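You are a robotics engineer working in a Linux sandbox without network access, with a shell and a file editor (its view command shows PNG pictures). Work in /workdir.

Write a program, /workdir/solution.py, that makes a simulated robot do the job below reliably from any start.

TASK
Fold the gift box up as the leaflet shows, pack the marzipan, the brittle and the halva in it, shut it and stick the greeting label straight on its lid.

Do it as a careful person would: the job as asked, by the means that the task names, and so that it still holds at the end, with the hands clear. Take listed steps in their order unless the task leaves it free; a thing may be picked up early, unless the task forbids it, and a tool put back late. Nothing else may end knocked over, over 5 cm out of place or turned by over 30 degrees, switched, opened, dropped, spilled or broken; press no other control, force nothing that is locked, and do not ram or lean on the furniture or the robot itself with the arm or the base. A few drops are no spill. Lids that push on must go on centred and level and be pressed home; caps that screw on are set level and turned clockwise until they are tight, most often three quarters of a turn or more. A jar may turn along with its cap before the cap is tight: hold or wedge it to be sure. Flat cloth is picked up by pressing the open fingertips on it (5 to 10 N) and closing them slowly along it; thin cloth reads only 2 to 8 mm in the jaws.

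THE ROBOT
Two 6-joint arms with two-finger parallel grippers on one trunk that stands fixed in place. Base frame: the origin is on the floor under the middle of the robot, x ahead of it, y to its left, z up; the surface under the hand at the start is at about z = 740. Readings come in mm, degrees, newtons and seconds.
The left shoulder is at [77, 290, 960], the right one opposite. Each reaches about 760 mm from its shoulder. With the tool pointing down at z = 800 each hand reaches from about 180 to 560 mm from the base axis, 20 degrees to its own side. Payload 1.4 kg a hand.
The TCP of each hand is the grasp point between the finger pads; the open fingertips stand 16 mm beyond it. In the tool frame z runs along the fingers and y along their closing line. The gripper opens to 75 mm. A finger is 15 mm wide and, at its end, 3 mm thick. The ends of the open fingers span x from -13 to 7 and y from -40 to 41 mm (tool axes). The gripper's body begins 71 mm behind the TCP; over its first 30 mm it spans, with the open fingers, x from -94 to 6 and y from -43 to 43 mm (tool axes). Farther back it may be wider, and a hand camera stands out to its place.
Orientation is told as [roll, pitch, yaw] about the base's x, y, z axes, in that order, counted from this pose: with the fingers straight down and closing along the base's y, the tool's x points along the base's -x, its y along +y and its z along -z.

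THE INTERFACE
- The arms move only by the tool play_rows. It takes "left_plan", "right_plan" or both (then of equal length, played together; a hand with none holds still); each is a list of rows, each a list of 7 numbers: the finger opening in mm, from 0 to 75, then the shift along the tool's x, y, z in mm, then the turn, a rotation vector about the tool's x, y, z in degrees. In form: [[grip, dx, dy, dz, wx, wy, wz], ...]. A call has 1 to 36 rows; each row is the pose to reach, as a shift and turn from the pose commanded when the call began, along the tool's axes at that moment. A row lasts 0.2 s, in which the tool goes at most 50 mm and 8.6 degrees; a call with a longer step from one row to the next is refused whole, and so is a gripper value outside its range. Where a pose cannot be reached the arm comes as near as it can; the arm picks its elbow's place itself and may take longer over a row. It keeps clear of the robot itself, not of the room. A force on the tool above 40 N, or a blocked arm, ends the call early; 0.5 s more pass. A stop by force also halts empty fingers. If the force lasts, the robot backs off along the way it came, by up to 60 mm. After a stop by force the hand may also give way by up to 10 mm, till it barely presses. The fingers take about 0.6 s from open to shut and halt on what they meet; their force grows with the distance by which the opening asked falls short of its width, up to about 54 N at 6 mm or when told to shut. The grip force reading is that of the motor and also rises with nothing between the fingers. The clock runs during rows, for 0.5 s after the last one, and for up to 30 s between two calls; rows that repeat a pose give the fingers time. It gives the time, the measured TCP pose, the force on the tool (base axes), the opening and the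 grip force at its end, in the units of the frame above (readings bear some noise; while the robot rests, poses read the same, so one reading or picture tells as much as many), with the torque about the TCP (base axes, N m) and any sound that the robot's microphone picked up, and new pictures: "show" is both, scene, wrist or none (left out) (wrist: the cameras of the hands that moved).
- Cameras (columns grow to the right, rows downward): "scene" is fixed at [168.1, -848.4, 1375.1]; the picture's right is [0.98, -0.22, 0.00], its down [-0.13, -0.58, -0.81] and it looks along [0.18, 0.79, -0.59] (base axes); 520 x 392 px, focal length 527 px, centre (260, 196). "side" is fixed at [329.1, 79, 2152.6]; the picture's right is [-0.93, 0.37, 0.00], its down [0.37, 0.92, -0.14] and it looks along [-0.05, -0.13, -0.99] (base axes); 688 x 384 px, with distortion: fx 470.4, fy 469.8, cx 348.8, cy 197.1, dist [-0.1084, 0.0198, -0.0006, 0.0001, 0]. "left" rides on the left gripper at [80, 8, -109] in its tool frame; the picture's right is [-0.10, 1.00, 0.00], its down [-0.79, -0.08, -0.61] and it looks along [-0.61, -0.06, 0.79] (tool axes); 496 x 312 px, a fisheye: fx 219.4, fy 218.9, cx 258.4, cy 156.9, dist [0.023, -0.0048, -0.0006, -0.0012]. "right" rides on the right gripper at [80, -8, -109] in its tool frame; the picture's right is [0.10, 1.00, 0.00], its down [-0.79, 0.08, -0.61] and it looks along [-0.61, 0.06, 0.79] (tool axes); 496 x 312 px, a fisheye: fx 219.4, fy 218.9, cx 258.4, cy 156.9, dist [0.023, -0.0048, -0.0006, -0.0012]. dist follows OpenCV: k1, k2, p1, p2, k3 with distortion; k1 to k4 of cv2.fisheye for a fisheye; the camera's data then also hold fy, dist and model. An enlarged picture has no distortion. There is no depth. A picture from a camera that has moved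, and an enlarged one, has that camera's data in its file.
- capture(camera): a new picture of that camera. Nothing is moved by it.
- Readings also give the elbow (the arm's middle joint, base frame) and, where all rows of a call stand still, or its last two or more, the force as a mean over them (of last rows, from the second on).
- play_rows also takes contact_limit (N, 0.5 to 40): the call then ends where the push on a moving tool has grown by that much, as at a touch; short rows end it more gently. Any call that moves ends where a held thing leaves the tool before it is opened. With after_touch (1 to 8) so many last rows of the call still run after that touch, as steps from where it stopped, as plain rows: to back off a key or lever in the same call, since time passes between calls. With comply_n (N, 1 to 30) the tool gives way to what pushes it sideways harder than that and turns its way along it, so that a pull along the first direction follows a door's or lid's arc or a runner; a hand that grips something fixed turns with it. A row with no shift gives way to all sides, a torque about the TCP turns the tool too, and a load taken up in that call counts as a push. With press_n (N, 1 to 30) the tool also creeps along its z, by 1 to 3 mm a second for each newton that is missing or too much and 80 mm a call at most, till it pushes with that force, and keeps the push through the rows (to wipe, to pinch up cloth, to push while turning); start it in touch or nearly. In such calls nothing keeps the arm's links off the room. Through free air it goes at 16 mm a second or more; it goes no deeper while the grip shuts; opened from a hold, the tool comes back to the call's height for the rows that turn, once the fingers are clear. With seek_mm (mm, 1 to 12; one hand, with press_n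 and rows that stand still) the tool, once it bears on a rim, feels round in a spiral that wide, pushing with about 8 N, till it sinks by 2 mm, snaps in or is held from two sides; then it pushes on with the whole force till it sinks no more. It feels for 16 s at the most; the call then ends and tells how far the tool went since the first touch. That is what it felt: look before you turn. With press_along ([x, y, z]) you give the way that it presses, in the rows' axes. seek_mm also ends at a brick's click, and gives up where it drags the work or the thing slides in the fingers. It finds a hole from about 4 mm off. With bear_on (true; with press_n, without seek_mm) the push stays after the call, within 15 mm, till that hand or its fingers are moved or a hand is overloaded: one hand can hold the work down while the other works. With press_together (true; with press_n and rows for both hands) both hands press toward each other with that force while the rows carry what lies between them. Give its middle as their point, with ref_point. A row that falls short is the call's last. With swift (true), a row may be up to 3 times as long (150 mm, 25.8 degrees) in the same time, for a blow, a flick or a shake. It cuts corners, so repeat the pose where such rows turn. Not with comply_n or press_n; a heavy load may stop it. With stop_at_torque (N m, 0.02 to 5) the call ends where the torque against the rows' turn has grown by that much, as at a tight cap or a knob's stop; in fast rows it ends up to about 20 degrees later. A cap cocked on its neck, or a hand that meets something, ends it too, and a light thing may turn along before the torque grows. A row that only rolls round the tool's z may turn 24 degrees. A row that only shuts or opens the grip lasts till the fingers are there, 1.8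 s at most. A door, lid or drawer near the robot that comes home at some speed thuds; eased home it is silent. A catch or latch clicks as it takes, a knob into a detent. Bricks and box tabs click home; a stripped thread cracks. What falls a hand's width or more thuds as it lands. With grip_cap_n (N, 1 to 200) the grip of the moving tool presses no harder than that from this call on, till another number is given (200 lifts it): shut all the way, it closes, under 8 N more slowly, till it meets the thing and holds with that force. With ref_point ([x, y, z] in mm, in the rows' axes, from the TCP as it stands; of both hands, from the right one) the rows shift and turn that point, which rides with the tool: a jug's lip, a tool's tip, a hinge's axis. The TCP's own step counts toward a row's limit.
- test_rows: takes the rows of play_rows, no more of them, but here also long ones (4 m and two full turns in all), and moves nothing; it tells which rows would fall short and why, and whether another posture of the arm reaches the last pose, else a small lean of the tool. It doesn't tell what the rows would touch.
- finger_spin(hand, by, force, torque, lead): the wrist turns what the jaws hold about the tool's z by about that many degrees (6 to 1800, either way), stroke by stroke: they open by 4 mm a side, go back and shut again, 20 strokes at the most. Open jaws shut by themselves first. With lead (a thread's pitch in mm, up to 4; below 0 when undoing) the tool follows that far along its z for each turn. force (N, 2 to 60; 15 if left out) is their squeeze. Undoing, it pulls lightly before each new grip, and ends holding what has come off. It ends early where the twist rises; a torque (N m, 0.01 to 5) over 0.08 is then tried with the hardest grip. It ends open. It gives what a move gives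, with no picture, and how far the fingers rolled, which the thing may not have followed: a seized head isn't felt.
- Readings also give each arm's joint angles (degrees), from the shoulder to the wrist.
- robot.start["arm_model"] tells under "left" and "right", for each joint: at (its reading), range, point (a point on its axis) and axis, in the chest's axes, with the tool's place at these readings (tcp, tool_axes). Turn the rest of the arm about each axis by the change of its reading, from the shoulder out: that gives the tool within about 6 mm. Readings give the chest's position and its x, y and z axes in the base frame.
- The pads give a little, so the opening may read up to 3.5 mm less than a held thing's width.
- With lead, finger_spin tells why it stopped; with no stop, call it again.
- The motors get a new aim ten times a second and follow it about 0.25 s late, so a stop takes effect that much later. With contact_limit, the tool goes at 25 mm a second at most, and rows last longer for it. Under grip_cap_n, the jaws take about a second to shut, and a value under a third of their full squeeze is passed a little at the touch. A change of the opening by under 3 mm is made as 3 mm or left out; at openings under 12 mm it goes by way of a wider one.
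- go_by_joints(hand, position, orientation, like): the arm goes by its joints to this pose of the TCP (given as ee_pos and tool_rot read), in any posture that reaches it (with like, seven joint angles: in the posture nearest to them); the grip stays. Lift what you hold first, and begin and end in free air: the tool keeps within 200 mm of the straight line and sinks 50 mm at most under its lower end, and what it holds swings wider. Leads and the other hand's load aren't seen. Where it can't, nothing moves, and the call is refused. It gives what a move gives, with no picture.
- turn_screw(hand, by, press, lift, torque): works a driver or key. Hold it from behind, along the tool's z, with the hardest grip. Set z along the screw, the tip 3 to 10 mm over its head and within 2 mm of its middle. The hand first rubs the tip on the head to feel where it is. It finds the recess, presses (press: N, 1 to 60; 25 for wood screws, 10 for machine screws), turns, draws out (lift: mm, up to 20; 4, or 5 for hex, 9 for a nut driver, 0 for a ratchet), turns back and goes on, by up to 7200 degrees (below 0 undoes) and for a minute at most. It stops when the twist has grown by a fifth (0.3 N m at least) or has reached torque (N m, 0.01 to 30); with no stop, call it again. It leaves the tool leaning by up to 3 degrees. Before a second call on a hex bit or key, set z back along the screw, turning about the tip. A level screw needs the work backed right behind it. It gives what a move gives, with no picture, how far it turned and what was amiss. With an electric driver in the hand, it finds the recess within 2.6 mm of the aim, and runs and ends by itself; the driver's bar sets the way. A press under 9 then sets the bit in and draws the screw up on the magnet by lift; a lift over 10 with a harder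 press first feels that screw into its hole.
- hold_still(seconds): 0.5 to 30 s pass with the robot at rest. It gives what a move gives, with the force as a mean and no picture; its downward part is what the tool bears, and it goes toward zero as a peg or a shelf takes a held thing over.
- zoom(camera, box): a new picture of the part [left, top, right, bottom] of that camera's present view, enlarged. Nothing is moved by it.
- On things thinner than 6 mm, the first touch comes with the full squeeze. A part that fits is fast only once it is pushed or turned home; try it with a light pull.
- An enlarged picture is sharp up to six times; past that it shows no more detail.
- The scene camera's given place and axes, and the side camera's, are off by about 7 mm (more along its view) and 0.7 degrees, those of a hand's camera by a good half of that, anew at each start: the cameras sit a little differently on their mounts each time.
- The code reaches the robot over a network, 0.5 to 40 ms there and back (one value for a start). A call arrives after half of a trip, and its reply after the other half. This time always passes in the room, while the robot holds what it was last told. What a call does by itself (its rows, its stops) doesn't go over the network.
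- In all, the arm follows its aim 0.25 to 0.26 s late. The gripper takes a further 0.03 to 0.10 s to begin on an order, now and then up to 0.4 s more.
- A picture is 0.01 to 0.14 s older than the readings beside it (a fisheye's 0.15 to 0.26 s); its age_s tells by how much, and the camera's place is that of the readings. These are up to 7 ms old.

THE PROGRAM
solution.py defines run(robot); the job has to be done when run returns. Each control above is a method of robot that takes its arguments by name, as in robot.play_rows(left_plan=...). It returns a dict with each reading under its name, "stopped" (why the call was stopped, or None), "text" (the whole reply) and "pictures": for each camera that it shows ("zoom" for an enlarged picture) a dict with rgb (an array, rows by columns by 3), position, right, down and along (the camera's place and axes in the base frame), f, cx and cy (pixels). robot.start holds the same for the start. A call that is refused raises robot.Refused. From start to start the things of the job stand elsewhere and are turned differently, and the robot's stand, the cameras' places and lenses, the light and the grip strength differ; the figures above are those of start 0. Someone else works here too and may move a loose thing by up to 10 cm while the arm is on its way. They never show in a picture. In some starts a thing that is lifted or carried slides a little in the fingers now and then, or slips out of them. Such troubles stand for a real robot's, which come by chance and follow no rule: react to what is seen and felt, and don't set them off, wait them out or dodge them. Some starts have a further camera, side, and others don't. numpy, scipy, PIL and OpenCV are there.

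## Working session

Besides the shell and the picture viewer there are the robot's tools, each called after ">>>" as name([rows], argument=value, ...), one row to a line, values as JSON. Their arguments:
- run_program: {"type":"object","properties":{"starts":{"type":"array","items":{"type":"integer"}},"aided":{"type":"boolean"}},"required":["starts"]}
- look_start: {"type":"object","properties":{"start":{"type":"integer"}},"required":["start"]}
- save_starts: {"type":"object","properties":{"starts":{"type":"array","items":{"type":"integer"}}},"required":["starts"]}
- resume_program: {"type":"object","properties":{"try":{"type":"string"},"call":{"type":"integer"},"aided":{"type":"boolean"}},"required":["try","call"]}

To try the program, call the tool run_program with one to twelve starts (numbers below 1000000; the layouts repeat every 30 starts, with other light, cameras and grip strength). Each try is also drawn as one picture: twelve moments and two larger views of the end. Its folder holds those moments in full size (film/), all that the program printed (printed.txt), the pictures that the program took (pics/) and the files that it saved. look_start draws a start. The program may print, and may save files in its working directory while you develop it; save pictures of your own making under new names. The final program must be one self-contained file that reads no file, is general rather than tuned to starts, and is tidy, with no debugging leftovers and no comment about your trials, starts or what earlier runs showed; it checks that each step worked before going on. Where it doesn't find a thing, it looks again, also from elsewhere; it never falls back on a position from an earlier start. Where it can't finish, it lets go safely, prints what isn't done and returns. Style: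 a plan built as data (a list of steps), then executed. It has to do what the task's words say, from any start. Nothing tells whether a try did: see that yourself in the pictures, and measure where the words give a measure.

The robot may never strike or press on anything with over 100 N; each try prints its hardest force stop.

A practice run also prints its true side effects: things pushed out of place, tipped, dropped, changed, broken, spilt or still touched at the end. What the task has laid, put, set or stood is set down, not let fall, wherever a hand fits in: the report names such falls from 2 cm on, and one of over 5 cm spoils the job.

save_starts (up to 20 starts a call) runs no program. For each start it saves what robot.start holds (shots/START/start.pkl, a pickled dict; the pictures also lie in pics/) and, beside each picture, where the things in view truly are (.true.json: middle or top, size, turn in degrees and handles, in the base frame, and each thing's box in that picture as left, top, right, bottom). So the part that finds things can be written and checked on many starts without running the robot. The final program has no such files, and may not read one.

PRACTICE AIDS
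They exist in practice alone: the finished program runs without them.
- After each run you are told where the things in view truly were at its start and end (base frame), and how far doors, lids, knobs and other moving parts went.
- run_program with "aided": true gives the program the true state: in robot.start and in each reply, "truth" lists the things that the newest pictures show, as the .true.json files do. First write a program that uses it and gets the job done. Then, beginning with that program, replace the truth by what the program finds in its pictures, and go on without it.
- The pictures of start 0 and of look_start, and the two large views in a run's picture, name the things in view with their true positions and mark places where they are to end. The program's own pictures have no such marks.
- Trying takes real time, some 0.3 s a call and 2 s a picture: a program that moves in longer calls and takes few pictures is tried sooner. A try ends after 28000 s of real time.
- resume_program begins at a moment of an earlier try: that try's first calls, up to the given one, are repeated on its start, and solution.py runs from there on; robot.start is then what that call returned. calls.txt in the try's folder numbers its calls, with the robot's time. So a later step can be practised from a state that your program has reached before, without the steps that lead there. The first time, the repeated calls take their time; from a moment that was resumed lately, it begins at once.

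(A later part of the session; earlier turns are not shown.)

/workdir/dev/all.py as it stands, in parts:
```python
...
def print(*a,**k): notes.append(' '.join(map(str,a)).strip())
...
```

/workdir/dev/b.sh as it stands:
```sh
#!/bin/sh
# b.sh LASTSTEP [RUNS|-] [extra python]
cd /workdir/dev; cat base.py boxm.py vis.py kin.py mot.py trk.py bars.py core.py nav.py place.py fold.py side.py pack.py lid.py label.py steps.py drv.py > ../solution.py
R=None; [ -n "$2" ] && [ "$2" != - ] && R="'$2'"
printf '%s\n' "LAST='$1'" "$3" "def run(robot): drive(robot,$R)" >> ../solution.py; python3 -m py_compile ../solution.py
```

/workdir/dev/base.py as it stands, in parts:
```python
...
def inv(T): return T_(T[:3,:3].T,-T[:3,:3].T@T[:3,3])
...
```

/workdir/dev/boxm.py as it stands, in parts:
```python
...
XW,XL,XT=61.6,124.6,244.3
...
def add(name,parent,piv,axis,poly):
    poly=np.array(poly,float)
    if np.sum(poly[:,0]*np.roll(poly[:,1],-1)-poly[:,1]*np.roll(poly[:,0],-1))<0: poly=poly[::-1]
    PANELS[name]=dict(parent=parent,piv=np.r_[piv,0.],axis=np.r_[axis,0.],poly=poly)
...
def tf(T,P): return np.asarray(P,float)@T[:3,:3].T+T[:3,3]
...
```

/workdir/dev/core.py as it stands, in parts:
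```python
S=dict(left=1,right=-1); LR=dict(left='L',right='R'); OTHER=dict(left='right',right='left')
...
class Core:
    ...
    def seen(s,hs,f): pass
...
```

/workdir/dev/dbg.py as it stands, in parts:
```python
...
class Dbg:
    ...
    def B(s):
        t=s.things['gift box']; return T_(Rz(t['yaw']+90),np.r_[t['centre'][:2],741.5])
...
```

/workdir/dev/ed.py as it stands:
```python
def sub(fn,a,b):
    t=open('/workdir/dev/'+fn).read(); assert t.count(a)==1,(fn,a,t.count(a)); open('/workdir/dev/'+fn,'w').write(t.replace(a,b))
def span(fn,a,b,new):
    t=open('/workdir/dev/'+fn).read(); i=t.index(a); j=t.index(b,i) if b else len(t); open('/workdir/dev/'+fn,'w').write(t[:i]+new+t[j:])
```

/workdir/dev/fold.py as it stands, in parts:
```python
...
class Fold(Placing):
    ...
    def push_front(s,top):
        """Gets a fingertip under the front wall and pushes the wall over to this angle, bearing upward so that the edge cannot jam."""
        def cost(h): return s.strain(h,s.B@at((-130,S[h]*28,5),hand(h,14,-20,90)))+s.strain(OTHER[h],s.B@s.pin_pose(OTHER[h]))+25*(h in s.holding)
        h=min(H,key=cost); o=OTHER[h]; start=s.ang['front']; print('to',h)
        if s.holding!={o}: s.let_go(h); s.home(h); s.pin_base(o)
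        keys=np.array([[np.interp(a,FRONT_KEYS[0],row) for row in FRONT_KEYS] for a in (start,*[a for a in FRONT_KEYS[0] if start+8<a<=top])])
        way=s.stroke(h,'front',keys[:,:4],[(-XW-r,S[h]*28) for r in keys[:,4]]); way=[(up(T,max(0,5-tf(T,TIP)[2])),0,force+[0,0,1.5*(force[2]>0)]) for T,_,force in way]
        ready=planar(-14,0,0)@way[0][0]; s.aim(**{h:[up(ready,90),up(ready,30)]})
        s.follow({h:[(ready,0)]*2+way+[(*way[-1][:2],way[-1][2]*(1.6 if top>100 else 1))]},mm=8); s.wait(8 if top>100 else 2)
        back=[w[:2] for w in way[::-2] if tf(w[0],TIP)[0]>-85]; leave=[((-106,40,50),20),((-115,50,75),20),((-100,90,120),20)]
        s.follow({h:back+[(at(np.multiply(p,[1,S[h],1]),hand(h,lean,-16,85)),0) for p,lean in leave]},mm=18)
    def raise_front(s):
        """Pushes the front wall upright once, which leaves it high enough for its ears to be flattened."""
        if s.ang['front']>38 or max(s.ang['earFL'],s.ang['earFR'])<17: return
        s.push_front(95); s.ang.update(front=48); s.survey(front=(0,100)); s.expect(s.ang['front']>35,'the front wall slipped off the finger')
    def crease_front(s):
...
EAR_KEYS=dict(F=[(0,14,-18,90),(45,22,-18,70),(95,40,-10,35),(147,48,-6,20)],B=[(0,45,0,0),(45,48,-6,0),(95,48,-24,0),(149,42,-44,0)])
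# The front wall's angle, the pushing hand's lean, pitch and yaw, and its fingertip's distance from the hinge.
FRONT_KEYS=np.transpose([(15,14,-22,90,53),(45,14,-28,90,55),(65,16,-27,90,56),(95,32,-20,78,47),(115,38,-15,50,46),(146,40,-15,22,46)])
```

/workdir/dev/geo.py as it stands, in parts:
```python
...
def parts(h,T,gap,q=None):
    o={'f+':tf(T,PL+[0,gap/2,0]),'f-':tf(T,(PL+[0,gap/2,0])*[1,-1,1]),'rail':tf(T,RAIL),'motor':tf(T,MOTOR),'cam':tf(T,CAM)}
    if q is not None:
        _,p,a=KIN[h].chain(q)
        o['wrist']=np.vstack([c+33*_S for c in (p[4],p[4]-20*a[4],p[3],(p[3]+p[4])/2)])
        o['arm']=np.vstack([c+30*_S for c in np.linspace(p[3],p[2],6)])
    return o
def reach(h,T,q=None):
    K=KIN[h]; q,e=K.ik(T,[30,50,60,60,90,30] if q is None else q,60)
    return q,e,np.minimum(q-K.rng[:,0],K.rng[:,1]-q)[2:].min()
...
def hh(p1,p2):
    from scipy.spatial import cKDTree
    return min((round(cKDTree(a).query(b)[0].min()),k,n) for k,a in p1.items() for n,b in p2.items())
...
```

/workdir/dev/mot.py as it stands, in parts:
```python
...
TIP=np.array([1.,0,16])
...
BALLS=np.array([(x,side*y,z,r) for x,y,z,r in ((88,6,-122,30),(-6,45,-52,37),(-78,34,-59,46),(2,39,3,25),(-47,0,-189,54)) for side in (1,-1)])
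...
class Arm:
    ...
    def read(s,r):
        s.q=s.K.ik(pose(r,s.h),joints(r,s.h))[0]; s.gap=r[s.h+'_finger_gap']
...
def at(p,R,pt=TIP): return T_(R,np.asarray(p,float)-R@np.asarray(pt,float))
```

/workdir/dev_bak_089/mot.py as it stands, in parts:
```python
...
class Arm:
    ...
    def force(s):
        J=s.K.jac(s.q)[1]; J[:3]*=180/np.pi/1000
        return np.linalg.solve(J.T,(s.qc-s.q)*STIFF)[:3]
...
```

>>> resume_program(try="132_start28", call=104, aided=true)

```text
start 28: the program ran to its end; ended at 212 s after 10 calls; force stops 0; side effects: eid box is still touched; picture: runs/134_start28/film.png
truly, at the start (base frame, mm): gift box middle [329.0, 10.0, 741.0], turned -86.0 degrees; marzipan middle [450.0, 361.0, 757.0], turned -63.0 degrees; gift box inside top [333.0, 10.0, 743.0], turned -86.0 degrees; brittle middle [520.0, 404.0, 756.0], turned -59.0 degrees; halva middle [590.0, 446.0, 757.0], turned -55.0 degrees; greeting label middle [449.0, -299.0, 815.0], turned -61.0 degrees; gift box front wall middle [237.0, 4.0, 741.0], turned to -0.0 degrees (shut 90.0, open 0.0); gift box right front ear middle [246.0, -118.0, 741.0], turned to -0.0 degrees (shut 90.0, open 0.0); gift box right outer wall middle [338.0, -120.0, 741.0], turned to 0.0 degrees (shut 90.0, open 0.0); gift box right wall top middle [341.0, -154.0, 741.0], turned to 0.0 degrees (shut 90.0, open 0.0); gift box right inner wall middle [343.0, -189.0, 741.0], turned to 0.0 degrees (shut 90.0, open 0.0); gift box back wall middle [422.0, 16.0, 741.0], turned to -0.0 degrees (shut 90.0, open 0.0); gift box right back ear middle [429.0, -106.0, 741.0], turned to 0.0 degrees (shut 90.0, open 0.0); gift box left front ear middle [229.0, 126.0, 741.0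], turned to -0.0 degrees (shut 90.0, open 0.0); gift box left outer wall middle [320.0, 140.0, 741.0], turned to 0.0 degrees (shut 90.0, open 0.0); gift box left wall top middle [318.0, 174.0, 741.0], turned to 0.0 degrees (shut 90.0, open 0.0)
truly, at the end (base frame, mm): gift box middle [394.0, 63.0, 741.0], turned -77.0 degrees; marzipan middle [450.0, 361.0, 757.0], turned -63.0 degrees; gift box inside top [398.0, 64.0, 743.0], turned -77.0 degrees; brittle middle [520.0, 404.0, 756.0], turned -59.0 degrees; halva middle [590.0, 446.0, 757.0], turned -55.0 degrees; greeting label middle [449.0, -299.0, 815.0], turned -61.0 degrees; gift box back wall middle [461.0, 78.0, 772.0], turned to 77.7 degrees (shut 90.0, open 0.0); gift box right outer wall middle [422.0, -64.0, 742.0], turned to 0.0 degrees (shut 90.0, open 0.0); gift box right back ear middle [482.0, -43.0, 772.0], turned to 12.1 degrees (shut 90.0, open 0.0); gift box right wall top middle [430.0, -98.0, 742.0], turned to 0.5 degrees (shut 90.0, open 0.0); gift box front wall middle [305.0, 43.0, 752.0], turned to 20.2 degrees (shut 90.0, open 0.0); gift box right front ear middle [333.0, -76.0, 752.0], turned to 1.0 degrees (shut 90.0, open 0.0); gift box lid middle [480.0, 82.0, 862.0], turned to 0.1 degrees (shut 90.0, open 0.0); gift box right lid wing middle [504.0, -26.0, 863.0], turned to 0.1 degrees (shut 90.0, open 0.0); gift box right inner wall middle [438.0, -132.0, 742.0], turned to 0.2 degrees (shut 90.0, open 0.0); gift box left lid wing middle [456.0, 190.0, 863.0], turned to -0.5 degrees (shut 90.0, open 0.0)
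truly, parts that move: gift box front wall turns from 90 (shut) to 0 (open) degrees: -0 at the start, -0 to 21.8 on the way, 20.2 at the end; gift box right front ear turns from 90 (shut) to 0 (open) degrees: -0 at the start, -0 to 1 on the way, 1 at the end; gift box right outer wall turns from 90 (shut) to 0 (open) degrees: 0 at the start, 0 to 0.1 on the way, 0 at the end; gift box right wall top turns from 90 (shut) to 0 (open) degrees: 0 at the start, 0 to 0.5 on the way, 0.5 at the end; gift box right inner wall turns from 90 (shut) to 0 (open) degrees: 0 at the start, 0 to 0.2 on the way, 0.2 at the end; gift box back wall turns from 90 (shut) to 0 (open) degrees: -0 at the start, -0 to 78.3 on the way, 77.7 at the end; gift box right back ear turns from 90 (shut) to 0 (open) degrees: 0 at the start, 0 to 12.1 on the way, 12.1 at the end; gift box left front ear turns from 90 (shut) to 0 (open) degrees: -0 at the start, -0 to 31.8 on the way, 31.6 at the end
END 9recover 114 ['8raise_front@111']
```

```bash
cd /workdir; cat runs/134_start28/log.txt | cut -c1-200; tail -8 runs/132_start28/log.txt | cut -c1-200;  cat runs/133_start28/log.txt | cut -c1-200
```

```text
to left
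fold the front wall up: the front wall slipped off the finger
    0 393,62,13,0  earFL=32 earFR=1 front=22 -120,28,5 e-1,-0,-0 F-4,3,2 F-5,-3,20
    3 393,62,13,0  earFL=32 earFR=1 front=24 -118,32,11 e-2,4,-3 F3,-3,-4 F-5,-3,20
    6 394,63,12,0  earFL=32 earFR=1 front=41 -106,34,30 e-8,6,-6 F-1,-6,-5 F-4,-3,18
    9 401,68,8,0  earFL=32 earFR=1 front=51 -90,43,37 e-14,15,-9 F-2,-3,-1 F-3,-1,18
    12 402,68,8,0  earFL=32 earFR=1 front=54 -88,41,37 e-26,13,-9 F-6,-3,5 F-2,-2,17
    0 402,68,8,0  earFL=32 earFR=1 front=28 -100,33,55 e6,-7,5 F0,2,-4 F-4,-3,18
    3 402,68,8,0  earFL=32 earFR=1 front=28 -99,87,122 e1,-3,2 F-1,-1,-4 F-3,-2,18
fold the front wall up: the front wall slipped off the finger
to left
    0 393,62,13,0  earFL=32 front=22 -139,38,1 e-5,10,-4 F-3,2,4 F-5,-3,20 dq[ 1.7  1.   1.2 -4.   3.6  2.2]
    2 393,62,13,0  earFL=32 front=22 -123,26,3 e-4,-2,-2 F-3,4,3 F-4,-3,20 dq[-0.5  0.8 -0.8 -0.7  0.2 -0.7]
    4 393,62,13,0  earFL=32 front=23 -118,26,12 e-2,-2,-2 F2,-4,-5 F-5,-4,20 dq[ 0.3 -1.4  0.7  0.8  1.7  0.5]
    6 393,62,13,0  earFL=32 front=34 -113,27,25 e-8,-1,-5 F1,-4,-6 F-4,-3,20 dq[-0.1 -1.6  0.1  0.3  3.5 -0. ]
    8 398,66,10,0  earFL=32 front=42 -101,35,33 e-9,7,-8 F-2,-6,-4 F-3,-2,18 dq[-1.1 -2.1  0.3 -3.4  1.6 -1.4]
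    10 403,70,7,0  earFL=32 front=47 -90,43,36 e-14,15,-10 F-3,-5,-2 F-3,-3,16 dq[-1.2 -1.6 -0.2 -5.5  1.8  0. ]
    12 405,70,7,0  earFL=32 front=47 -89,43,35 e-27,15,-12 F-4,-5,3 F-4,-3,16 dq[-2.  -0.7 -0.5 -7.8  3.1 -0.8]
    14 405,70,7,0  earFL=32 front=45 -90,43,34 e-28,15,-13 F-15,3,9 F-2,-2,16 dq[-1.7  1.5 -2.5 -7.6  5.4 -2.2]
    0 405,70,7,0  earFL=32 front=40 -93,43,32 e-17,15,-14 F-5,6,-1 F-2,-2,17 dq[ 0.4  0.6 -2.2 -1.6  3.5 -1. ]
    2 405,70,7,0  earFL=32 front=23 -110,51,78 e5,1,3 F4,-3,0 F-2,-3,18 dq[ 1.  -0.2  0.1  1.9  0.3  1. ]
    4 405,70,7,0  earFL=32 front=23 -99,88,121 e1,-2,1 F-2,-0,-4 F-1,-3,18 dq[-0.4 -0.7 -1.3  1.7 -0.8 -1. ]
fold the front wall up: the front wall slipped off the finger
```

```bash
cd /workdir; cat dev/all.py dev/tchk.py dev/dry.py
```

```text
"""dry run of all layouts on an ideal robot: python3 dev/all.py LASTSTEP [layouts]; prints reach and body-guard margins by step"""
import os,sys,collections,glob,json,pickle
os.chdir('/workdir/dev')
exec(''.join(open(f+'.py').read() for f in 'base boxm vis kin mot trk bars core nav place fold side pack lid label steps'.split()))
_print=print; notes=[]
def print(*a,**k): notes.append(' '.join(map(str,a)).strip())
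def ints(v): return ','.join(f'{x:.0f}' for x in v)
def shot(i):
    d=pickle.load(open(f'/workdir/shots/{i}/start.pkl','rb')); T={}
    for f in glob.glob(f'/workdir/shots/{i}/pics/*.true.json'):
        for t in json.load(open(f))['things']: T[t['name']]=t
    return d,T
class Mock:
    class Refused(Exception): pass
    def __getattr__(s,n): return lambda **k: collections.defaultdict(float,stopped=None)
Bot.take=lambda s,r:r; Bot.press=lambda s,*a:s.heard.append('click'); _play=Bot.play; _shun=shun_body; _rows=Arm.rows
def play(s,ways,**k):
    for h,v in ways.items():
        a=s.arm[h]; q=a.q
        for T,g,F in v:
            q,e=a.K.ik(T,q,spare=3.5); m=job.worst.setdefault((job.step,h[0]),[99,0,99,99,99]); m[0]=min(m[0],body_room(T)); m[1]=max(m[1],e); m[2]=min(m[2],150-q[2])
            if job.step[:4] not in('take','pick','star'):
                P=np.vstack([tf(T,CLOUD),np.linspace(*a.K.chain(q)[1][2:4],6)-[0,0,35]])
                for j,boxes in ((3,[(job.label@planar(40,0,0),120,118),(job.label,85,60)]),(4,[(up(t,SIZE[n][2]),*SIZE[n][:2]) for n,t in job.sweets.items() if n not in job.packed])):
                    for t,l,w in boxes: Q=tf(inv(t),P); m[j]=min(m[j],np.linalg.norm(np.maximum(np.c_[np.abs(Q[:,:2])-[l/2,w/2],Q[:,2]],0),axis=1).min())
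            job.trail.append((job.step,h,job.B,T,g,dict(job.ang),job.frame[h],0,[(b.goal,b.grip) for o,b in s.arm.items() if o!=h][0]))
        a.q=a.qc=q; a.goal=a.cmd=T; a.grip=g; a.gap=max(g,9)
CLOUD=np.vstack([hand_cloud(75),hand_cloud(0)]); Bot.play=play; Arm.pose=lambda s:s.goal if hasattr(s,'goal') else s.K.fk(s.q)
fit_block=lambda v,n,T,*a:(T,1,1)
class Dry(Job):
    def look(s,*h,scan={},**k):
        pass
        for n in scan:
            if s.step=='flatten_front_ears': s.ang['front']=46
            if n[:3] in('ear','win') and s.ang[n]>70: s.ang[n]=85
    def view(s,*a): pass
    def expect(s,*a): pass
    def wait(s,*a): pass
    def spot(s,*a): return 0
    def spot_label(s): return 0
    def in_reach(s,*a): return True
    def lies(s,*a): pass
    def label_truth(s): return ''
    def shut(s,*a): pass
def make(i):
    global job
    d,T=shot(i); r=Mock(); r.start=d; s=job=Dry(r); b=T['gift box']; s.B=planar(*b['centre'][:2],b['yaw']+90,CARD_Z); s.frame={h:s.B for h in H}; s.least_x=s.B[0,3]-65-.9*abs(yaw_of(s.B))
    s.sweets={n:planar(*T[n]['centre'][:2],T[n]['yaw'],BOARD_Z) for n in SWEETS}; L=T['greeting label']; s.label=planar(*L['centre'][:2],L['yaw']+90,LABEL_Z); s.calibrated=True
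    places=np.array([t[:2,3] for t in s.sweets.values()]); row=np.linalg.svd(places-places.mean(0))[2][0]; s.board=planar(*places.mean(0),np.degrees(np.arctan2(row[1],row[0])),BOARD_Z)
    s.worst={}; s.trail=[]; s.step='start'; s.move(**{h:at(LOOKOUTS[h][0],hand(h,0,-15,70)) for h in H}); return s
def one(i):
    s=make(i); notes.clear(); out=[]; start=ints([*s.B[:2,3],yaw_of(s.B)])
    try:
        for stage in build_plan()[2:]:
            for name,*args in stage.steps:
                s.step=name+''.join(str(a)[0] for a in args); getattr(s,name)(*args)
                if name==sys.argv[1]: raise StopIteration
    except StopIteration: pass
    os.makedirs(f'/workdir/runs/dry{i}_',exist_ok=True); pickle.dump(s.trail,open(f'/workdir/runs/dry{i}_/trail.pkl','wb'))
    return f'{i} {start} '+' '.join(n.replace('drag to ','D').replace('to ','>') for n in notes if n[:2] in('dr','to','ti') and n[:4]!='tilt')+' | '+' '.join(f'{st}:{h}'+f'b{m[0]:.0f}'*int(m[0]<float(os.environ.get('BL',8)))+f'e{m[1]:.0f}'*int(m[1]>float(os.environ.get('EL',2)))+f'q{150-m[2]:.0f}'*int(m[2]<-5)+f'F{m[3]:.0f}'*int(m[3]<15)+f'S{m[4]:.0f}'*int(m[4]<15) for (st,h),m in s.worst.items() if m[2]<-5 or min(m[3:])<15 or m[0]<float(os.environ.get('BL',8)) or m[1]>float(os.environ.get('EL',2)))
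if __name__=='__main__':
    import multiprocessing as mp
    for l in mp.Pool(2).imap(one,eval(sys.argv[2]) if len(sys.argv)>2 else range(30)): _print(l)
exec(open('/workdir/dev/geo.py').read())
import os
run=sorted(glob.glob('/workdir/runs/*'),key=os.path.getmtime)[-1] if sys.argv[1]=='-' else glob.glob(f'/workdir/runs/{sys.argv[1]}*')[0]
trail=pickle.load(open(run+'/trail.pkl','rb')); lim=float(os.environ.get('L',5)); out={}; last={}; Q={}
for step,h,B,T,g,ang,E,n,(To,go) in trail:
    if len(sys.argv)>2 and not any(step.startswith(a) for a in sys.argv[2:]): continue
    if h in last and np.abs(last[h]-T).max()<.01: continue
    last[h]=T; Q[h]=reach(h,T,Q.get(h))[0]; pp=parts(h,T,g,Q[h]); tip=tf(inv(E)@T,TIP)
    far={k:(P[np.linalg.norm(P-tf(T,TIP),axis=1)>g/2+32] if k[0]=='f' else P) for k,P in pp.items()}
    c=clear(far,E,ang,lim=lim)
    if np.linalg.norm(T[:3,3]-To[:3,3])<220:
        d=hh(pp,parts(h,To,go))
        if d[0]<16: c['HH']=d[0]
    for k,v in c.items():
        key=(step,h[0],k.replace('f+','f').replace('f-','f'))
        if key not in out or v<out[key][0]: out[key]=(v,n,tip)
cur=None
for (step,h,k),(v,n,tip) in out.items():
    if step!=cur: print('\n'+step,end=': '); cur=step
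    print(f"{h} {k}={v}@{n}({','.join(str(int(x)) for x in tip)})",end='; ')
"""dry run of solution.py (a resumed build) on an ideal robot; leaves a trail in runs/dry"""
import os,sys,collections
os.makedirs('/workdir/runs/dry',exist_ok=True); os.chdir('/workdir/runs/dry'); exec(open('/workdir/solution.py').read())
class Mock:
    class Refused(Exception): pass
    start={}
    def __getattr__(s,n): return lambda **k: collections.defaultdict(float,stopped=None)
def take(s,r):
    s.r=r; return r
_play=Bot.play
def play(s,ways,**k):
    r=_play(s,ways,**k)
    for h in ways: a=s.arm[h]; a.q=a.qc-a.load-a.dead*a.lag()*.7; a.gap=max(a.grip,3)
    return r
Bot.take=take; Bot.play=play
Dev.spot=lambda *a:0; fit_block=lambda v,n,T,*a:(T,1,1); Dev.look=Dev.view=Dev.peek=Dev.expect=Dev.wait=lambda *a,**k:None
Dev.in_reach=lambda *a:True; Dev.spot_label=lambda *a:0; LOUD=1; TRACE=None; exec(os.environ.get('X','')); run(Mock())
```

```bash
cd /workdir; python3 - <<'E'
exec(open('/workdir/dev/ed.py').read())
sub('fold.py',"[(15,14,-22,90,53),(45,14,-28,90,55),(65,16,-27,90,56),(95,32,-20,78,47),(115,38,-15,50,46),(146,40,-15,22,46)]","[(15,14,-24,90,52),(45,14,-28,90,53),(78,16,-28,90,55),(100,30,-20,76,48),(118,38,-15,50,46),(146,40,-15,22,46)]")
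sub('fold.py',"force+[0,0,1.5*(force[2]>0)])","force*(1+1.5/(np.linalg.norm(force)+.1)))")
sub('fold.py',"[(-XW-r,S[h]*28) for r in keys[:,4]]","[(-XW-r,-S[h]*27) for r in keys[:,4]]")
sub('fold.py',"s.B@at((-130,S[h]*28,5)","s.B@at((-130,-S[h]*27,5)")
sub('fold.py',"s.push_front(95)","s.push_front(100)")
sub('fold.py',"leave=[((-106,40,50),20),((-115,50,75),20),((-100,90,120),20)]","leave=[((-106,-15,50),20),((-115,10,75),20),((-100,70,120),20)]")
E
OMP_NUM_THREADS=1 BL=4 EL=2 python3 dev/all.py crease_front "[0,4,6,9,12,28]" | cut -c1-250; for i in 4 28; do L=6 python3 dev/tchk.py dry${i}_ raise_front crease_front; done;  dev/b.sh crease_front 132 'MAXT=0; TSTEP=("8","10"); TRACE=(2,"front","earFL","earFR"); DQ=1'
```

```text
0 288,-128,-7 D288,-98,3 >390,-90,5 >left >right 10 >right >right | raise_front:rb-5 crease_front:rb4
4 397,-82,-30 D297,-132,-5 >390,-110,15 >right >left -10 >left >left | raise_back:rF13 crease_back:rF0 raise_front:lb1
6 304,100,32 D284,80,27 >390,50,0 >right >right 5 >right >right | crease_back:rF3 raise_front:rb2
9 295,-152,23 D275,-112,28 >410,-90,10 >left >left 0 >left >left | raise_back:lb-0 crease_back:le2S6 crease_front:rF11
12 462,-98,-29 D392,-58,1 >392,-58,1 >left >right 5 >right >right | drag_blank:le4 raise_front:rb3
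28 329,10,4 D319,30,9 >390,50,15 >right >left -10 >left >left | raise_back:lq156 crease_back:rF0 crease_back:lq159 raise_front:lb1

crease_front: l HH=2@0(-40,-26,40); 
crease_front: l HH=2@0(-40,-26,40); 
```

```bash
cd /workdir; python3 - <<'E'
exec(open('/workdir/dev/ed.py').read())
sub('fold.py',"[(15,14,-24,90,52),(45,14,-28,90,53),(78,16,-28,90,55),(100,30,-20,76,48),(118,38,-15,50,46),(146,40,-15,22,46)]","[(15,14,-22,90,52,-27),(45,14,-26,90,53,-27),(78,16,-26,90,55,-27),(100,30,-20,76,48,-18),(118,38,-15,50,46,-5),(146,40,-15,22,46,5)]")
sub('fold.py',"[(-XW-r,-S[h]*27) for r in keys[:,4]]","[(-XW-r,S[h]*y) for r,y in keys[:,4:]]")
sub('fold.py',"and its fingertip's distance from the hinge.","and its fingertip's distances from the hinge and the middle.")
E
OMP_NUM_THREADS=1 BL=4 EL=2 python3 dev/all.py crease_front "[4,28]" | cut -c1-250; for i in 28; do L=6 python3 dev/tchk.py dry${i}_ raise_front crease_front; done;  dev/b.sh crease_front 132 'MAXT=0; TSTEP=("8","10"); TRACE=(2,"front","earFL","earFR"); DQ=1'
```

```text
4 397,-82,-30 D297,-132,-5 >390,-110,15 >right >left -10 >left >left | raise_back:rF13 crease_back:rF0
28 329,10,4 D319,30,9 >390,50,15 >right >left -10 >left >left | raise_back:lq156 crease_back:rF0 crease_back:lq159

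crease_front: l HH=5@0(-39,-3,40); 
```

>>> resume_program(try="132_start28", call=104, aided=true)

```text
start 28: the program ran to its end; ended at 281 s after 132 calls; force stops 0; side effects: none; picture: runs/135_start28/film.png
truly, at the start (base frame, mm): gift box middle [329.0, 10.0, 741.0], turned -86.0 degrees; marzipan middle [450.0, 361.0, 757.0], turned -63.0 degrees; gift box inside top [333.0, 10.0, 743.0], turned -86.0 degrees; brittle middle [520.0, 404.0, 756.0], turned -59.0 degrees; halva middle [590.0, 446.0, 757.0], turned -55.0 degrees; greeting label middle [449.0, -299.0, 815.0], turned -61.0 degrees; gift box front wall middle [237.0, 4.0, 741.0], turned to -0.0 degrees (shut 90.0, open 0.0); gift box right front ear middle [246.0, -118.0, 741.0], turned to -0.0 degrees (shut 90.0, open 0.0); gift box right outer wall middle [338.0, -120.0, 741.0], turned to 0.0 degrees (shut 90.0, open 0.0); gift box right wall top middle [341.0, -154.0, 741.0], turned to 0.0 degrees (shut 90.0, open 0.0); gift box right inner wall middle [343.0, -189.0, 741.0], turned to 0.0 degrees (shut 90.0, open 0.0); gift box back wall middle [422.0, 16.0, 741.0], turned to -0.0 degrees (shut 90.0, open 0.0); gift box right back ear middle [429.0, -106.0, 741.0], turned to 0.0 degrees (shut 90.0, open 0.0); gift box left front ear middle [229.0, 126.0, 741.0], turned to -0.0 degrees (shut 90.0, open 0.0); gift box left outer wall middle [320.0, 140.0, 741.0], turned to 0.0 degrees (shut 90.0, open 0.0); gift box left wall top middle [318.0, 174.0, 741.0], turned to 0.0 degrees (shut 90.0, open 0.0)
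truly, at the end (base frame, mm): gift box middle [398.0, 66.0, 741.0], turned -79.0 degrees; marzipan middle [450.0, 361.0, 757.0], turned -63.0 degrees; gift box inside top [401.0, 66.0, 743.0], turned -79.0 degrees; brittle middle [520.0, 404.0, 756.0], turned -59.0 degrees; halva middle [590.0, 446.0, 757.0], turned -55.0 degrees; greeting label middle [449.0, -299.0, 815.0], turned -61.0 degrees; gift box right lid wing middle [509.0, -25.0, 862.0], turned to 0.1 degrees (shut 90.0, open 0.0); gift box left lid wing middle [466.0, 192.0, 862.0], turned to -0.5 degrees (shut 90.0, open 0.0); gift box left front ear middle [311.0, 173.0, 772.0], turned to 7.5 degrees (shut 90.0, open 0.0); gift box right front ear middle [356.0, -68.0, 771.0], turned to 0.0 degrees (shut 90.0, open 0.0); gift box right back ear middle [484.0, -41.0, 772.0], turned to 12.0 degrees (shut 90.0, open 0.0); gift box left back ear middle [439.0, 199.0, 771.0], turned to 4.2 degrees (shut 90.0, open 0.0); gift box right wall top middle [430.0, -96.0, 742.0], turned to 0.4 degrees (shut 90.0, open 0.0); gift box right inner wall middle [437.0, -130.0, 742.0], turned to 0.1 degrees (shut 90.0, open 0.0); gift box left wall top middle [365.0, 227.0, 742.0], turned to 1.3 degrees (shut 90.0, open 0.0); gift box right outer wall middle [423.0, -62.0, 742.0], turned to 0.0 degrees (shut 90.0, open 0.0)
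truly, parts that move: gift box front wall turns from 90 (shut) to 0 (open) degrees: -0 at the start, -0 to 133.5 on the way, 79.2 at the end; gift box right front ear turns from 90 (shut) to 0 (open) degrees: -0 at the start, -0 to 1 on the way, 0 at the end; gift box right outer wall turns from 90 (shut) to 0 (open) degrees: 0 at the start, 0 to 0.3 on the way, 0 at the end; gift box right wall top turns from 90 (shut) to 0 (open) degrees: 0 at the start, 0 to 0.5 on the way, 0.4 at the end; gift box right inner wall turns from 90 (shut) to 0 (open) degrees: 0 at the start, 0 to 0.2 on the way, 0.1 at the end; gift box back wall turns from 90 (shut) to 0 (open) degrees: -0 at the start, -0 to 78.3 on the way, 75.9 at the end; gift box right back ear turns from 90 (shut) to 0 (open) degrees: 0 at the start, 0 to 12.1 on the way, 12 at the end; gift box left front ear turns from 90 (shut) to 0 (open) degrees: -0 at the start, -4.1 to 31.8 on the way, 7.5 at the end
END 10crease_front 236 []
```

```bash
cd /workdir; cat runs/135_start28/log.txt | cut -c1-200
```

```text
to left
    0 393,62,13,0  earFL=32 earFR=1 front=22 -133,-22,3 e-1,5,-2 F1,-0,4 F-5,-3,20 dq[ 0.5  1.2  0.2 -0.8 -0.5  0.6]
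    2 393,62,13,0  earFL=32 earFR=1 front=22 -118,-27,5 e-0,-0,-0 F-3,4,3 F-4,-3,20 dq[-0.4  1.1 -0.9 -0.7 -0.7 -0.5]
    4 393,62,13,0  earFL=32 earFR=1 front=27 -114,-30,11 e1,-3,-1 F-1,-0,-6 F-5,-5,20 dq[-0.3 -1.8 -0.9  0.6  2.1 -0.6]
    6 393,62,13,0  earFL=32 earFR=1 front=39 -108,-29,28 e-2,-2,-3 F-4,-1,-6 F-3,-3,20 dq[-0.9 -2.  -1.4  0.5  3.6 -1. ]
   HITCH row 3 (row 3: the arm would meet the other arm; short by 5.0 mm and 0.0 degrees) 302,9,805
   HITCH row 1 (row 1: the arm would meet the other arm; short by 11.0 mm and 1.0 degrees) 306,10,808
    8 393,62,13,0  earFL=32 earFR=1 front=51 -97,-29,38 e-10,-2,-10 F-3,-2,-8 F-3,-3,19 dq[-2.6 -3.1 -1.8  0.2  1.6 -2.4]
   HITCH row 1 (row 1: the arm would meet the other arm; short by 16.0 mm and 1.0 degrees) 311,11,811
   HITCH row 1 (row 1: the arm would meet the other arm; short by 23.0 mm and 1.0 degrees) 316,12,813
   HITCH row 1 (row 1: the arm would meet the other arm; short by 25.0 mm and 5.0 degrees) 319,15,813
   HITCH row 1 (row 1: the arm would meet the other arm; short by 14.0 mm and 5.0 degrees) 323,18,812
    10 394,63,13,0  earFL=32 earFR=1 front=51 -97,-28,39 e-27,-4,-13 F-3,-2,-7 F-3,-3,20 dq[-8.  -6.2  4.3 -8.5 -4.2 -1.6]
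   HITCH row 1 (row 1: the arm would meet the other arm; short by 16.0 mm and 7.0 degrees) 326,21,811
   HITCH row 1 (row 1: the arm would meet the other arm; short by 12.0 mm and 6.0 degrees) 329,23,810
    12 397,65,11,0  earFL=32 earFR=1 front=94 -54,-19,49 e3,-1,1 F-0,-6,-0 F-4,-3,18 dq[-1.8 -1.5  0.9 -3.2  0.9  0.3]
    14 397,65,11,0  earFL=32 earFR=1 front=94 -54,-20,49 e3,-2,1 F-1,-6,-2 F-4,-2,19 dq[-1.5 -1.3  0.4 -2.4  1.7  0. ]
    0 397,65,11,0  earFL=32 earFR=1 front=71 -78,-20,44 e-7,4,-8 F-4,6,1 F-4,-2,18 dq[ 0.2  0.6 -1.6  0.7  2.  -1. ]
    2 397,65,11,0  earFL=32 earFR=1 front=52 -116,9,73 e-1,-1,-2 F2,-4,-1 F-4,-3,18 dq[-0.4 -1.4  0.7  1.5 -0.7 -0.3]
    4 397,65,11,0  earFL=32 earFR=1 front=52 -100,66,120 e0,-4,-0 F2,-4,2 F-4,-3,18 dq[-1.  -1.3  0.8  1.8 -1.3 -1.1]
8 raise_front @ 160 397,65,11,0 EARFL=32 back=77 earBR=12 front=52
   held 397,65,11  back=76 earBR=12 front=42 e-2,0,1 e-3,-0,-2
9 flatten_front_ears @ 170 397,65,11,0  back=76 earBR=12 front=42
to left
    0 397,65,11,0  earFL=7 earFR=1 front=42 -124,-23,25 e-2,4,-2 F-1,-1,1 F-4,-2,17 dq[-0.4  1.   0.8 -1.5 -0.6  0.6]
    2 397,65,11,0  earFL=7 earFR=1 front=44 -109,-27,27 e-1,-0,0 F-4,3,2 F-4,-2,18 dq[-0.3  1.1 -0.6 -1.4 -0.3 -0.6]
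    4 397,65,11,0  earFL=7 earFR=1 front=58 -97,-29,41 e2,-2,2 F-1,0,-3 F-4,-4,18 dq[-0.7 -1.4 -1.  -0.1  0.8 -1. ]
   HITCH row 2 (row 2: the arm would meet the other arm; short by 11.0 mm and 1.0 degrees) 313,16,807
   HITCH row 1 (row 1: the arm would meet the other arm; short by 17.0 mm and 1.0 degrees) 319,17,810
   HITCH row 1 (row 1: the arm would meet the other arm; short by 23.0 mm and 2.0 degrees) 324,18,812
    6 397,65,11,0  earFL=7 earFR=1 front=65 -91,-30,45 e-14,-3,-8 F-3,-2,-4 F-3,-1,19 dq[-3.7 -2.8 -1.8 -0.7  0.3 -3.5]
   HITCH row 1 (row 1: the arm would meet the other arm; short by 23.0 mm and 5.0 degrees) 328,21,812
    8 397,65,11,0  earFL=8 earFR=1 front=97 -58,-22,53 e5,-1,3 F1,-6,-1 F-3,-3,18 dq[-1.6 -1.4  0.8 -3.1  0.5  0.5]
    10 397,65,11,0  earFL=7 earFR=1 front=108 -48,-19,51 e4,-5,4 F-1,-6,-1 F-4,-4,19 dq[-1.6 -1.1  0.7 -2.4  2.1  0.7]
    12 397,65,11,0  earFL=1 earFR=1 front=124 -34,-4,43 e10,1,1 F-2,-2,5 F-3,-3,19 dq[-1.2  1.1  0.9 -2.5  1.   1.1]
    14 397,66,11,0  earFL=1 earFR=0 front=126 -31,-2,40 e-1,-4,6 F-10,3,12 F-2,-1,16 dq[-1.4  2.7 -0.5 -1.7  3.9 -0.1]
    16 397,66,11,0  earFL=0 earFR=0 front=132 -26,-2,37 e-1,-7,8 F-6,0,14 F-0,-2,16 dq[-1.4  3.2  0.4 -0.4  7.8 -1.1]
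   held 397,66,11  back=76 earBR=12 front=134 e1,-7,8 e0,0,-2
    0 397,66,11,0  earFL=0 earFR=0 front=134 -38,-4,39 e-1,-2,0 F5,-2,-4 F-1,-2,18 dq[ 0.2 -1.2  0.6  1.1  0.6 -1.6]
    2 397,66,11,0  earFL=0 earFR=0 front=133 -60,-20,48 e-2,-2,0 F-2,2,-3 F-1,-2,18 dq[ 0.3 -0.5 -0.8  0.8  1.2 -1.6]
    4 397,66,11,0  earFL=7 earFR=0 front=95 -103,-17,49 e3,-2,-1 F3,-4,-2 F-2,-2,16 dq[ 0.2 -1.8  1.3  1.3 -1.6  0.7]
    6 397,66,11,0  earFL=8 earFR=0 front=79 -100,66,122 e0,-4,2 F2,-4,1 F-1,-3,18 dq[-1.  -1.   1.1  1.3 -1.3 -1.3]
  look#5 lr 1049 0.84 d4,-4,-1 earFR=47(0)
10 crease_front @ 236 398,66,11,0 FRONT=79 BACK=76 earBL=4 earBR=12 earFL=8
```

```bash
cd /workdir; cat > /tmp/g.py <<'E'
exec(open('/workdir/dev/geo.py').read())
run=glob.glob(f'/workdir/runs/{sys.argv[1]}*')[0]
trail=pickle.load(open(run+'/trail.pkl','rb')); last={}
def balls(T): return tf(T,BALLS[:,:3])
for step,h,B,T,g,ang,E,n,(To,go) in trail:
    if not step.startswith(sys.argv[2]): continue
    if h in last and np.abs(last[h]-T).max()<.01: continue
    last[h]=T; D=np.linalg.norm(balls(T)[:,None]-balls(To),axis=2)-BALLS[:,3][:,None]-BALLS[:,3]; i,j=np.unravel_index(D.argmin(),D.shape)
    if D.min()<40: print(step,h[0],n,T[:3,3].round(),tf(inv(E)@T,TIP).round(),round(D.min()),i,j)
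E
python3 /tmp/g.py 135_ 8raise; cat dev/geo.py | head -60
```

```text
8raise_front l 104 [294.  95. 890.] [-89.  53. 133.] 35 6 4
8raise_front l 104 [285.  65. 876.] [-104.   27.  120.] 21 6 4
8raise_front l 104 [276.  36. 863.] [-118.   -0.  108.] 18 6 4
8raise_front l 104 [266.   7. 850.] [-132.  -27.   95.] 26 4 8
8raise_front l 104 [266.   7. 820.] [-132.  -27.   65.] 24 6 2
8raise_front l 104 [267.   7. 790.] [-132.  -27.   35.] 18 6 2
8raise_front l 106 [266.   5. 784.] [-129.  -22.   23.] 19 6 2
8raise_front l 106 [265.   3. 778.] [-130.  -24.   17.] 19 6 2
8raise_front l 106 [265.   1. 772.] [-131.  -25.   11.] 21 6 2
8raise_front l 106 [264.  -0. 766.] [-132.  -27.    5.] 22 6 2
8raise_front l 110 [271.   1. 766.] [-125.  -27.    5.] 17 6 2
8raise_front l 110 [278.   3. 766.] [-118.  -27.    5.] 11 6 2
8raise_front l 114 [280.   3. 772.] [-115.  -27.   12.] 7 6 2
8raise_front l 118 [282.   4. 778.] [-113.  -27.   17.] 4 6 2
8raise_front l 118 [284.   4. 783.] [-110.  -27.   23.] 2 6 2
8raise_front l 118 [287.   5. 787.] [-108.  -27.   27.] 0 6 2
8raise_front l 118 [289.   5. 791.] [-106.  -27.   31.] -2 6 2
8raise_front l 122 [293.   6. 796.] [-101.  -27.   36.] -4 6 2
8raise_front l 122 [297.   7. 801.] [-97. -27.  41.] -6 6 2
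8raise_front l 122 [302.   9. 805.] [-92. -27.  44.] -9 6 2
8raise_front l 122 [306.  10. 808.] [-88. -27.  48.] -10 6 2
8raise_front l 127 [311.  11. 811.] [-82. -27.  50.] -12 6 2
8raise_front l 127 [316.  12. 813.] [-77. -27.  53.] -15 6 4
8raise_front l 127 [319.  15. 813.] [-74. -25.  52.] -17 6 4
8raise_front l 127 [323.  18. 812.] [-70. -24.  52.] -20 2 4
8raise_front l 128 [316.  12. 813.] [-77. -27.  53.] -15 6 4
8raise_front l 128 [319.  15. 813.] [-74. -25.  52.] -17 6 4
8raise_front l 128 [323.  18. 812.] [-70. -24.  52.] -20 2 4
8raise_front l 129 [319.  15. 813.] [-74. -25.  52.] -17 6 4
8raise_front l 129 [323.  18. 812.] [-70. -24.  52.] -20 2 4
8raise_front l 134 [326.  21. 811.] [-67. -22.  51.] -23 2 4
8raise_front l 134 [329.  23. 810.] [-64. -21.  50.] -26 2 4
8raise_front l 134 [332.  26. 809.] [-60. -20.  49.] -27 2 4
8raise_front l 134 [335.  29. 807.] [-57. -18.  48.] -28 4 4
8raise_front l 135 [329.  23. 810.] [-64. -21.  50.] -26 2 4
8raise_front l 135 [332.  26. 809.] [-60. -20.  49.] -27 2 4
8raise_front l 135 [335.  29. 807.] [-57. -18.  48.] -28 4 4
8raise_front l 136 [332.  26. 809.] [-60. -20.  49.] -27 2 4
8raise_front l 136 [335.  29. 807.] [-57. -18.  48.] -28 4 4
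8raise_front l 145 [332.  26. 809.] [-61. -19.  49.] -27 2 4
8raise_front l 145 [329.  23. 810.] [-64. -21.  50.] -26 2 4
8raise_front l 145 [326.  21. 811.] [-67. -22.  51.] -23 2 4
8raise_front l 145 [323.  18. 812.] [-70. -24.  52.] -20 2 4
8raise_front l 149 [305.  19. 811.] [-88. -20.  51.] -8 2 4
8raise_front l 149 [288.  20. 811.] [-106.  -15.   50.] 4 2 4
8raise_front l 149 [283.  27. 819.] [-109.   -7.   58.] 11 2 4
8raise_front l 149 [279.  35. 827.] [-112.    2.   67.] 16 6 4
8raise_front l 149 [274.  43. 835.] [-115.   10.   75.] 20 6 4
8raise_front l 153 [274.  55. 844.] [-112.   22.   84.] 22 6 4
8raise_front l 153 [275.  68. 853.] [-109.   34.   93.] 27 6 4
8raise_front l 153 [275.  81. 861.] [-106.   46.  102.] 33 6 4
exec(open('/workdir/dev/lib.py').read())
_d,_=shot(7); KIN={h:Kin(_d['arm_model'][h]) for h in H}; SG=dict(left=1,right=-1)
def _plate():
    zs=np.array([15,11,6,0,-7,-15,-22,-30,-40,-50,-60]); xe=np.interp(-zs,[-15,-6,15,30,40,43,60],[-4,-14,-35,-55,-75,-94,-94]); th=np.interp(-zs,[-15,0,12,30,50,60],[3,5.3,7.6,15,24,24]); o=[]
    for z,x0,t in zip(zs,xe,th):
        for x in np.linspace(x0,6,max(2,int((6-x0)/9)+1)):
            o+=[(x,0,z),(x,max(3,t*np.interp(x,[x0,6],[.25,1])),z)]
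    return np.array(o)
PL=_plate()
def _box(a,b,s=12):
    g=np.meshgrid(*[np.linspace(p,q,max(2,int((q-p)/s)+1)) for p,q in zip(a,b)],indexing='ij'); P=np.stack(g,-1).reshape(-1,3)
    return P[((P==a)|(P==b)).any(1)]
RAIL=_box([-94,-43,-90],[6,43,-66]); MOTOR=np.array([(-44.5+29*np.cos(a),29*np.sin(a),z) for a in np.arange(0,6.2,.5) for z in np.arange(-195,-89,15)])
CAM=np.vstack([_box([76,-20,-135],[104,20,-107]),np.linspace([-15,0,-130],[80,0,-122],9)])
_S=np.random.RandomState(0).randn(40,3); _S/=np.linalg.norm(_S,axis=1)[:,None]
def parts(h,T,gap,q=None):
    o={'f+':tf(T,PL+[0,gap/2,0]),'f-':tf(T,(PL+[0,gap/2,0])*[1,-1,1]),'rail':tf(T,RAIL),'motor':tf(T,MOTOR),'cam':tf(T,CAM)}
    if q is not None:
        _,p,a=KIN[h].chain(q)
        o['wrist']=np.vstack([c+33*_S for c in (p[4],p[4]-20*a[4],p[3],(p[3]+p[4])/2)])
        o['arm']=np.vstack([c+30*_S for c in np.linspace(p[3],p[2],6)])
    return o
def reach(h,T,q=None):
    K=KIN[h]; q,e=K.ik(T,[30,50,60,60,90,30] if q is None else q,60)
    return q,e,np.minimum(q-K.rng[:,0],K.rng[:,1]-q)[2:].min()
def pdist(P,poly):
    a=poly; d=np.roll(poly,-1,0)-a; r=P[:,None,:2]-a
    t=np.clip((r*d).sum(2)/(d*d).sum(1),0,1); e=np.linalg.norm(r-t[...,None]*d,axis=2).min(1)
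    ins=((d[:,0]*r[...,1]-d[:,1]*r[...,0])>=-1e-6).all(1)
    return np.hypot(np.where(ins,0,e),P[:,2])-1.5
def clear(pp,B,ang,skip=(),lim=12):
    F=frames(ang); o={}
    for k,P in pp.items():
        o[k,'table']=P[:,2].min()-740
        for n in PANELS:
            o[k,n]=pdist(tf(inv(B@F[n]),P),HULL[n]).min()
    return {f'{k}/{n}':round(v) for (k,n),v in o.items() if v<lim and not any(n.startswith(s) and k[0]=='f' for s in skip)}
def hh(p1,p2):
    from scipy.spatial import cKDTree
    return min((round(cKDTree(a).query(b)[0].min()),k,n) for k,a in p1.items() for n,b in p2.items())
def BX(x,y=0,yaw=0): return T_(Rz(yaw),[x,y,741.5])
def frame(z,x):
    z=np.array(z,float); z/=np.linalg.norm(z); x=np.array(x,float); x=x-z*(x@z); x/=np.linalg.norm(x); return np.stack([x,np.cross(z,x),z],1)
def fingers(gap): return np.vstack([PL+[0,gap/2,0],(PL+[0,gap/2,0])*[1,-1,1]])
def dense(gap):
    zs=np.linspace(15,-50,27); xe=np.interp(-zs,[-15,-6,15,30,40,43,60],[-4,-14,-35,-55,-75,-94,-94]); th=np.interp(-zs,[-15,0,12,30,50,60],[3,5.3,7.6,15,24,24])
    P=np.vstack([np.c_[xe,0*zs+3,zs],np.c_[0*zs+6,th,zs],np.c_[xe,0*zs,zs],np.c_[0*zs+6,0*zs,zs]])+[0,gap/2,0]
    return np.vstack([P,P*[1,-1,1]])
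def touch(F,poly,R,spot,gap=0,side=-1):
    """tool pose with the tip over `spot` of the panel and the fingers just touching its face"""
    T=at([*spot,0],F[:3,:3].T@R); P=tf(T,dense(gap)); ins=pdist(P*[1,1,0],poly)<-1
    T[2,3]+=side*(1.5-(P[ins,2]*side).min()); return F@T
def hand(h,lean,pitch,yaw): return Rx(-SG[h]*lean)@Ry(pitch)@Rz(-SG[h]*yaw)@R0
```

```bash
cd /workdir; cat > /tmp/g.py <<'E'
exec(open('/workdir/dev/geo.py').read())
run=glob.glob(f'/workdir/runs/{sys.argv[1]}*')[0]
trail=pickle.load(open(run+'/trail.pkl','rb')); last={}; seen=set()
for step,h,B,T,g,ang,E,n,(To,go) in trail:
    if not step.startswith(sys.argv[2]): continue
    k=tuple(T[:3,3].round())
    if k in seen: continue
    seen.add(k); o='left' if h=='right' else 'right'
    d=hh(parts(h,T,g,reach(h,T)[0]),parts(o,To,go,reach(o,To)[0]))
    if d[0]<35: print(step,h[0],n,T[:3,3].round(),tf(inv(E)@T,TIP).round(),d)
E
python3 /tmp/g.py 135_ 8raise;  python3 /tmp/g.py 135_ 10cre
```

```text
8raise_front l 134 [332.  26. 809.] [-60. -20.  49.] (32, 'rail', 'rail')
8raise_front l 134 [335.  29. 807.] [-57. -18.  48.] (27, 'rail', 'rail')
10crease_front l 190 [337.  29. 810.] [-64. -21.  50.] (30, 'rail', 'rail')
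10crease_front l 195 [340.  32. 808.] [-60. -20.  49.] (24, 'rail', 'rail')
10crease_front l 195 [343.  35. 807.] [-57. -18.  48.] (21, 'rail', 'rail')
10crease_front l 195 [345.  37. 806.] [-56. -17.  48.] (20, 'rail', 'rail')
10crease_front l 195 [346.  38. 806.] [-54. -15.  47.] (20, 'f+', 'rail')
10crease_front l 195 [347.  40. 805.] [-53. -14.  47.] (16, 'f+', 'rail')
10crease_front l 199 [349.  43. 804.] [-50. -11.  46.] (7, 'f+', 'rail')
10crease_front l 199 [352.  46. 803.] [-48.  -9.  45.] (6, 'f+', 'rail')
10crease_front l 199 [353.  49. 802.] [-46.  -7.  44.] (3, 'f+', 'rail')
10crease_front l 199 [355.  52. 800.] [-44.  -5.  43.] (3, 'f+', 'rail')
10crease_front l 203 [358.  55. 798.] [-40.  -3.  41.] (4, 'f-', 'rail')
10crease_front l 203 [362.  57. 796.] [-37.  -2.  39.] (12, 'f-', 'rail')
10crease_front l 203 [364.  59. 794.] [-34.   0.  37.] (17, 'f-', 'f+')
10crease_front l 203 [367.  62. 791.] [-31.   2.  34.] (20, 'f-', 'f+')
10crease_front l 207 [370.  64. 788.] [-28.   3.  31.] (23, 'rail', 'rail')
10crease_front l 207 [372.  66. 785.] [-25.   5.  28.] (25, 'rail', 'rail')
10crease_front l 215 [369.  64. 788.] [-28.   3.  31.] (23, 'rail', 'rail')
10crease_front l 215 [367.  61. 791.] [-31.   2.  34.] (20, 'f-', 'f+')
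10crease_front l 219 [359.  54. 798.] [-40.  -4.  40.] (3, 'f-', 'rail')
10crease_front l 219 [357.  52. 800.] [-43.  -5.  42.] (2, 'f+', 'rail')
10crease_front l 219 [354.  49. 801.] [-45.  -7.  43.] (3, 'f+', 'rail')
10crease_front l 223 [337.  29. 809.] [-64. -21.  50.] (30, 'rail', 'rail')
```

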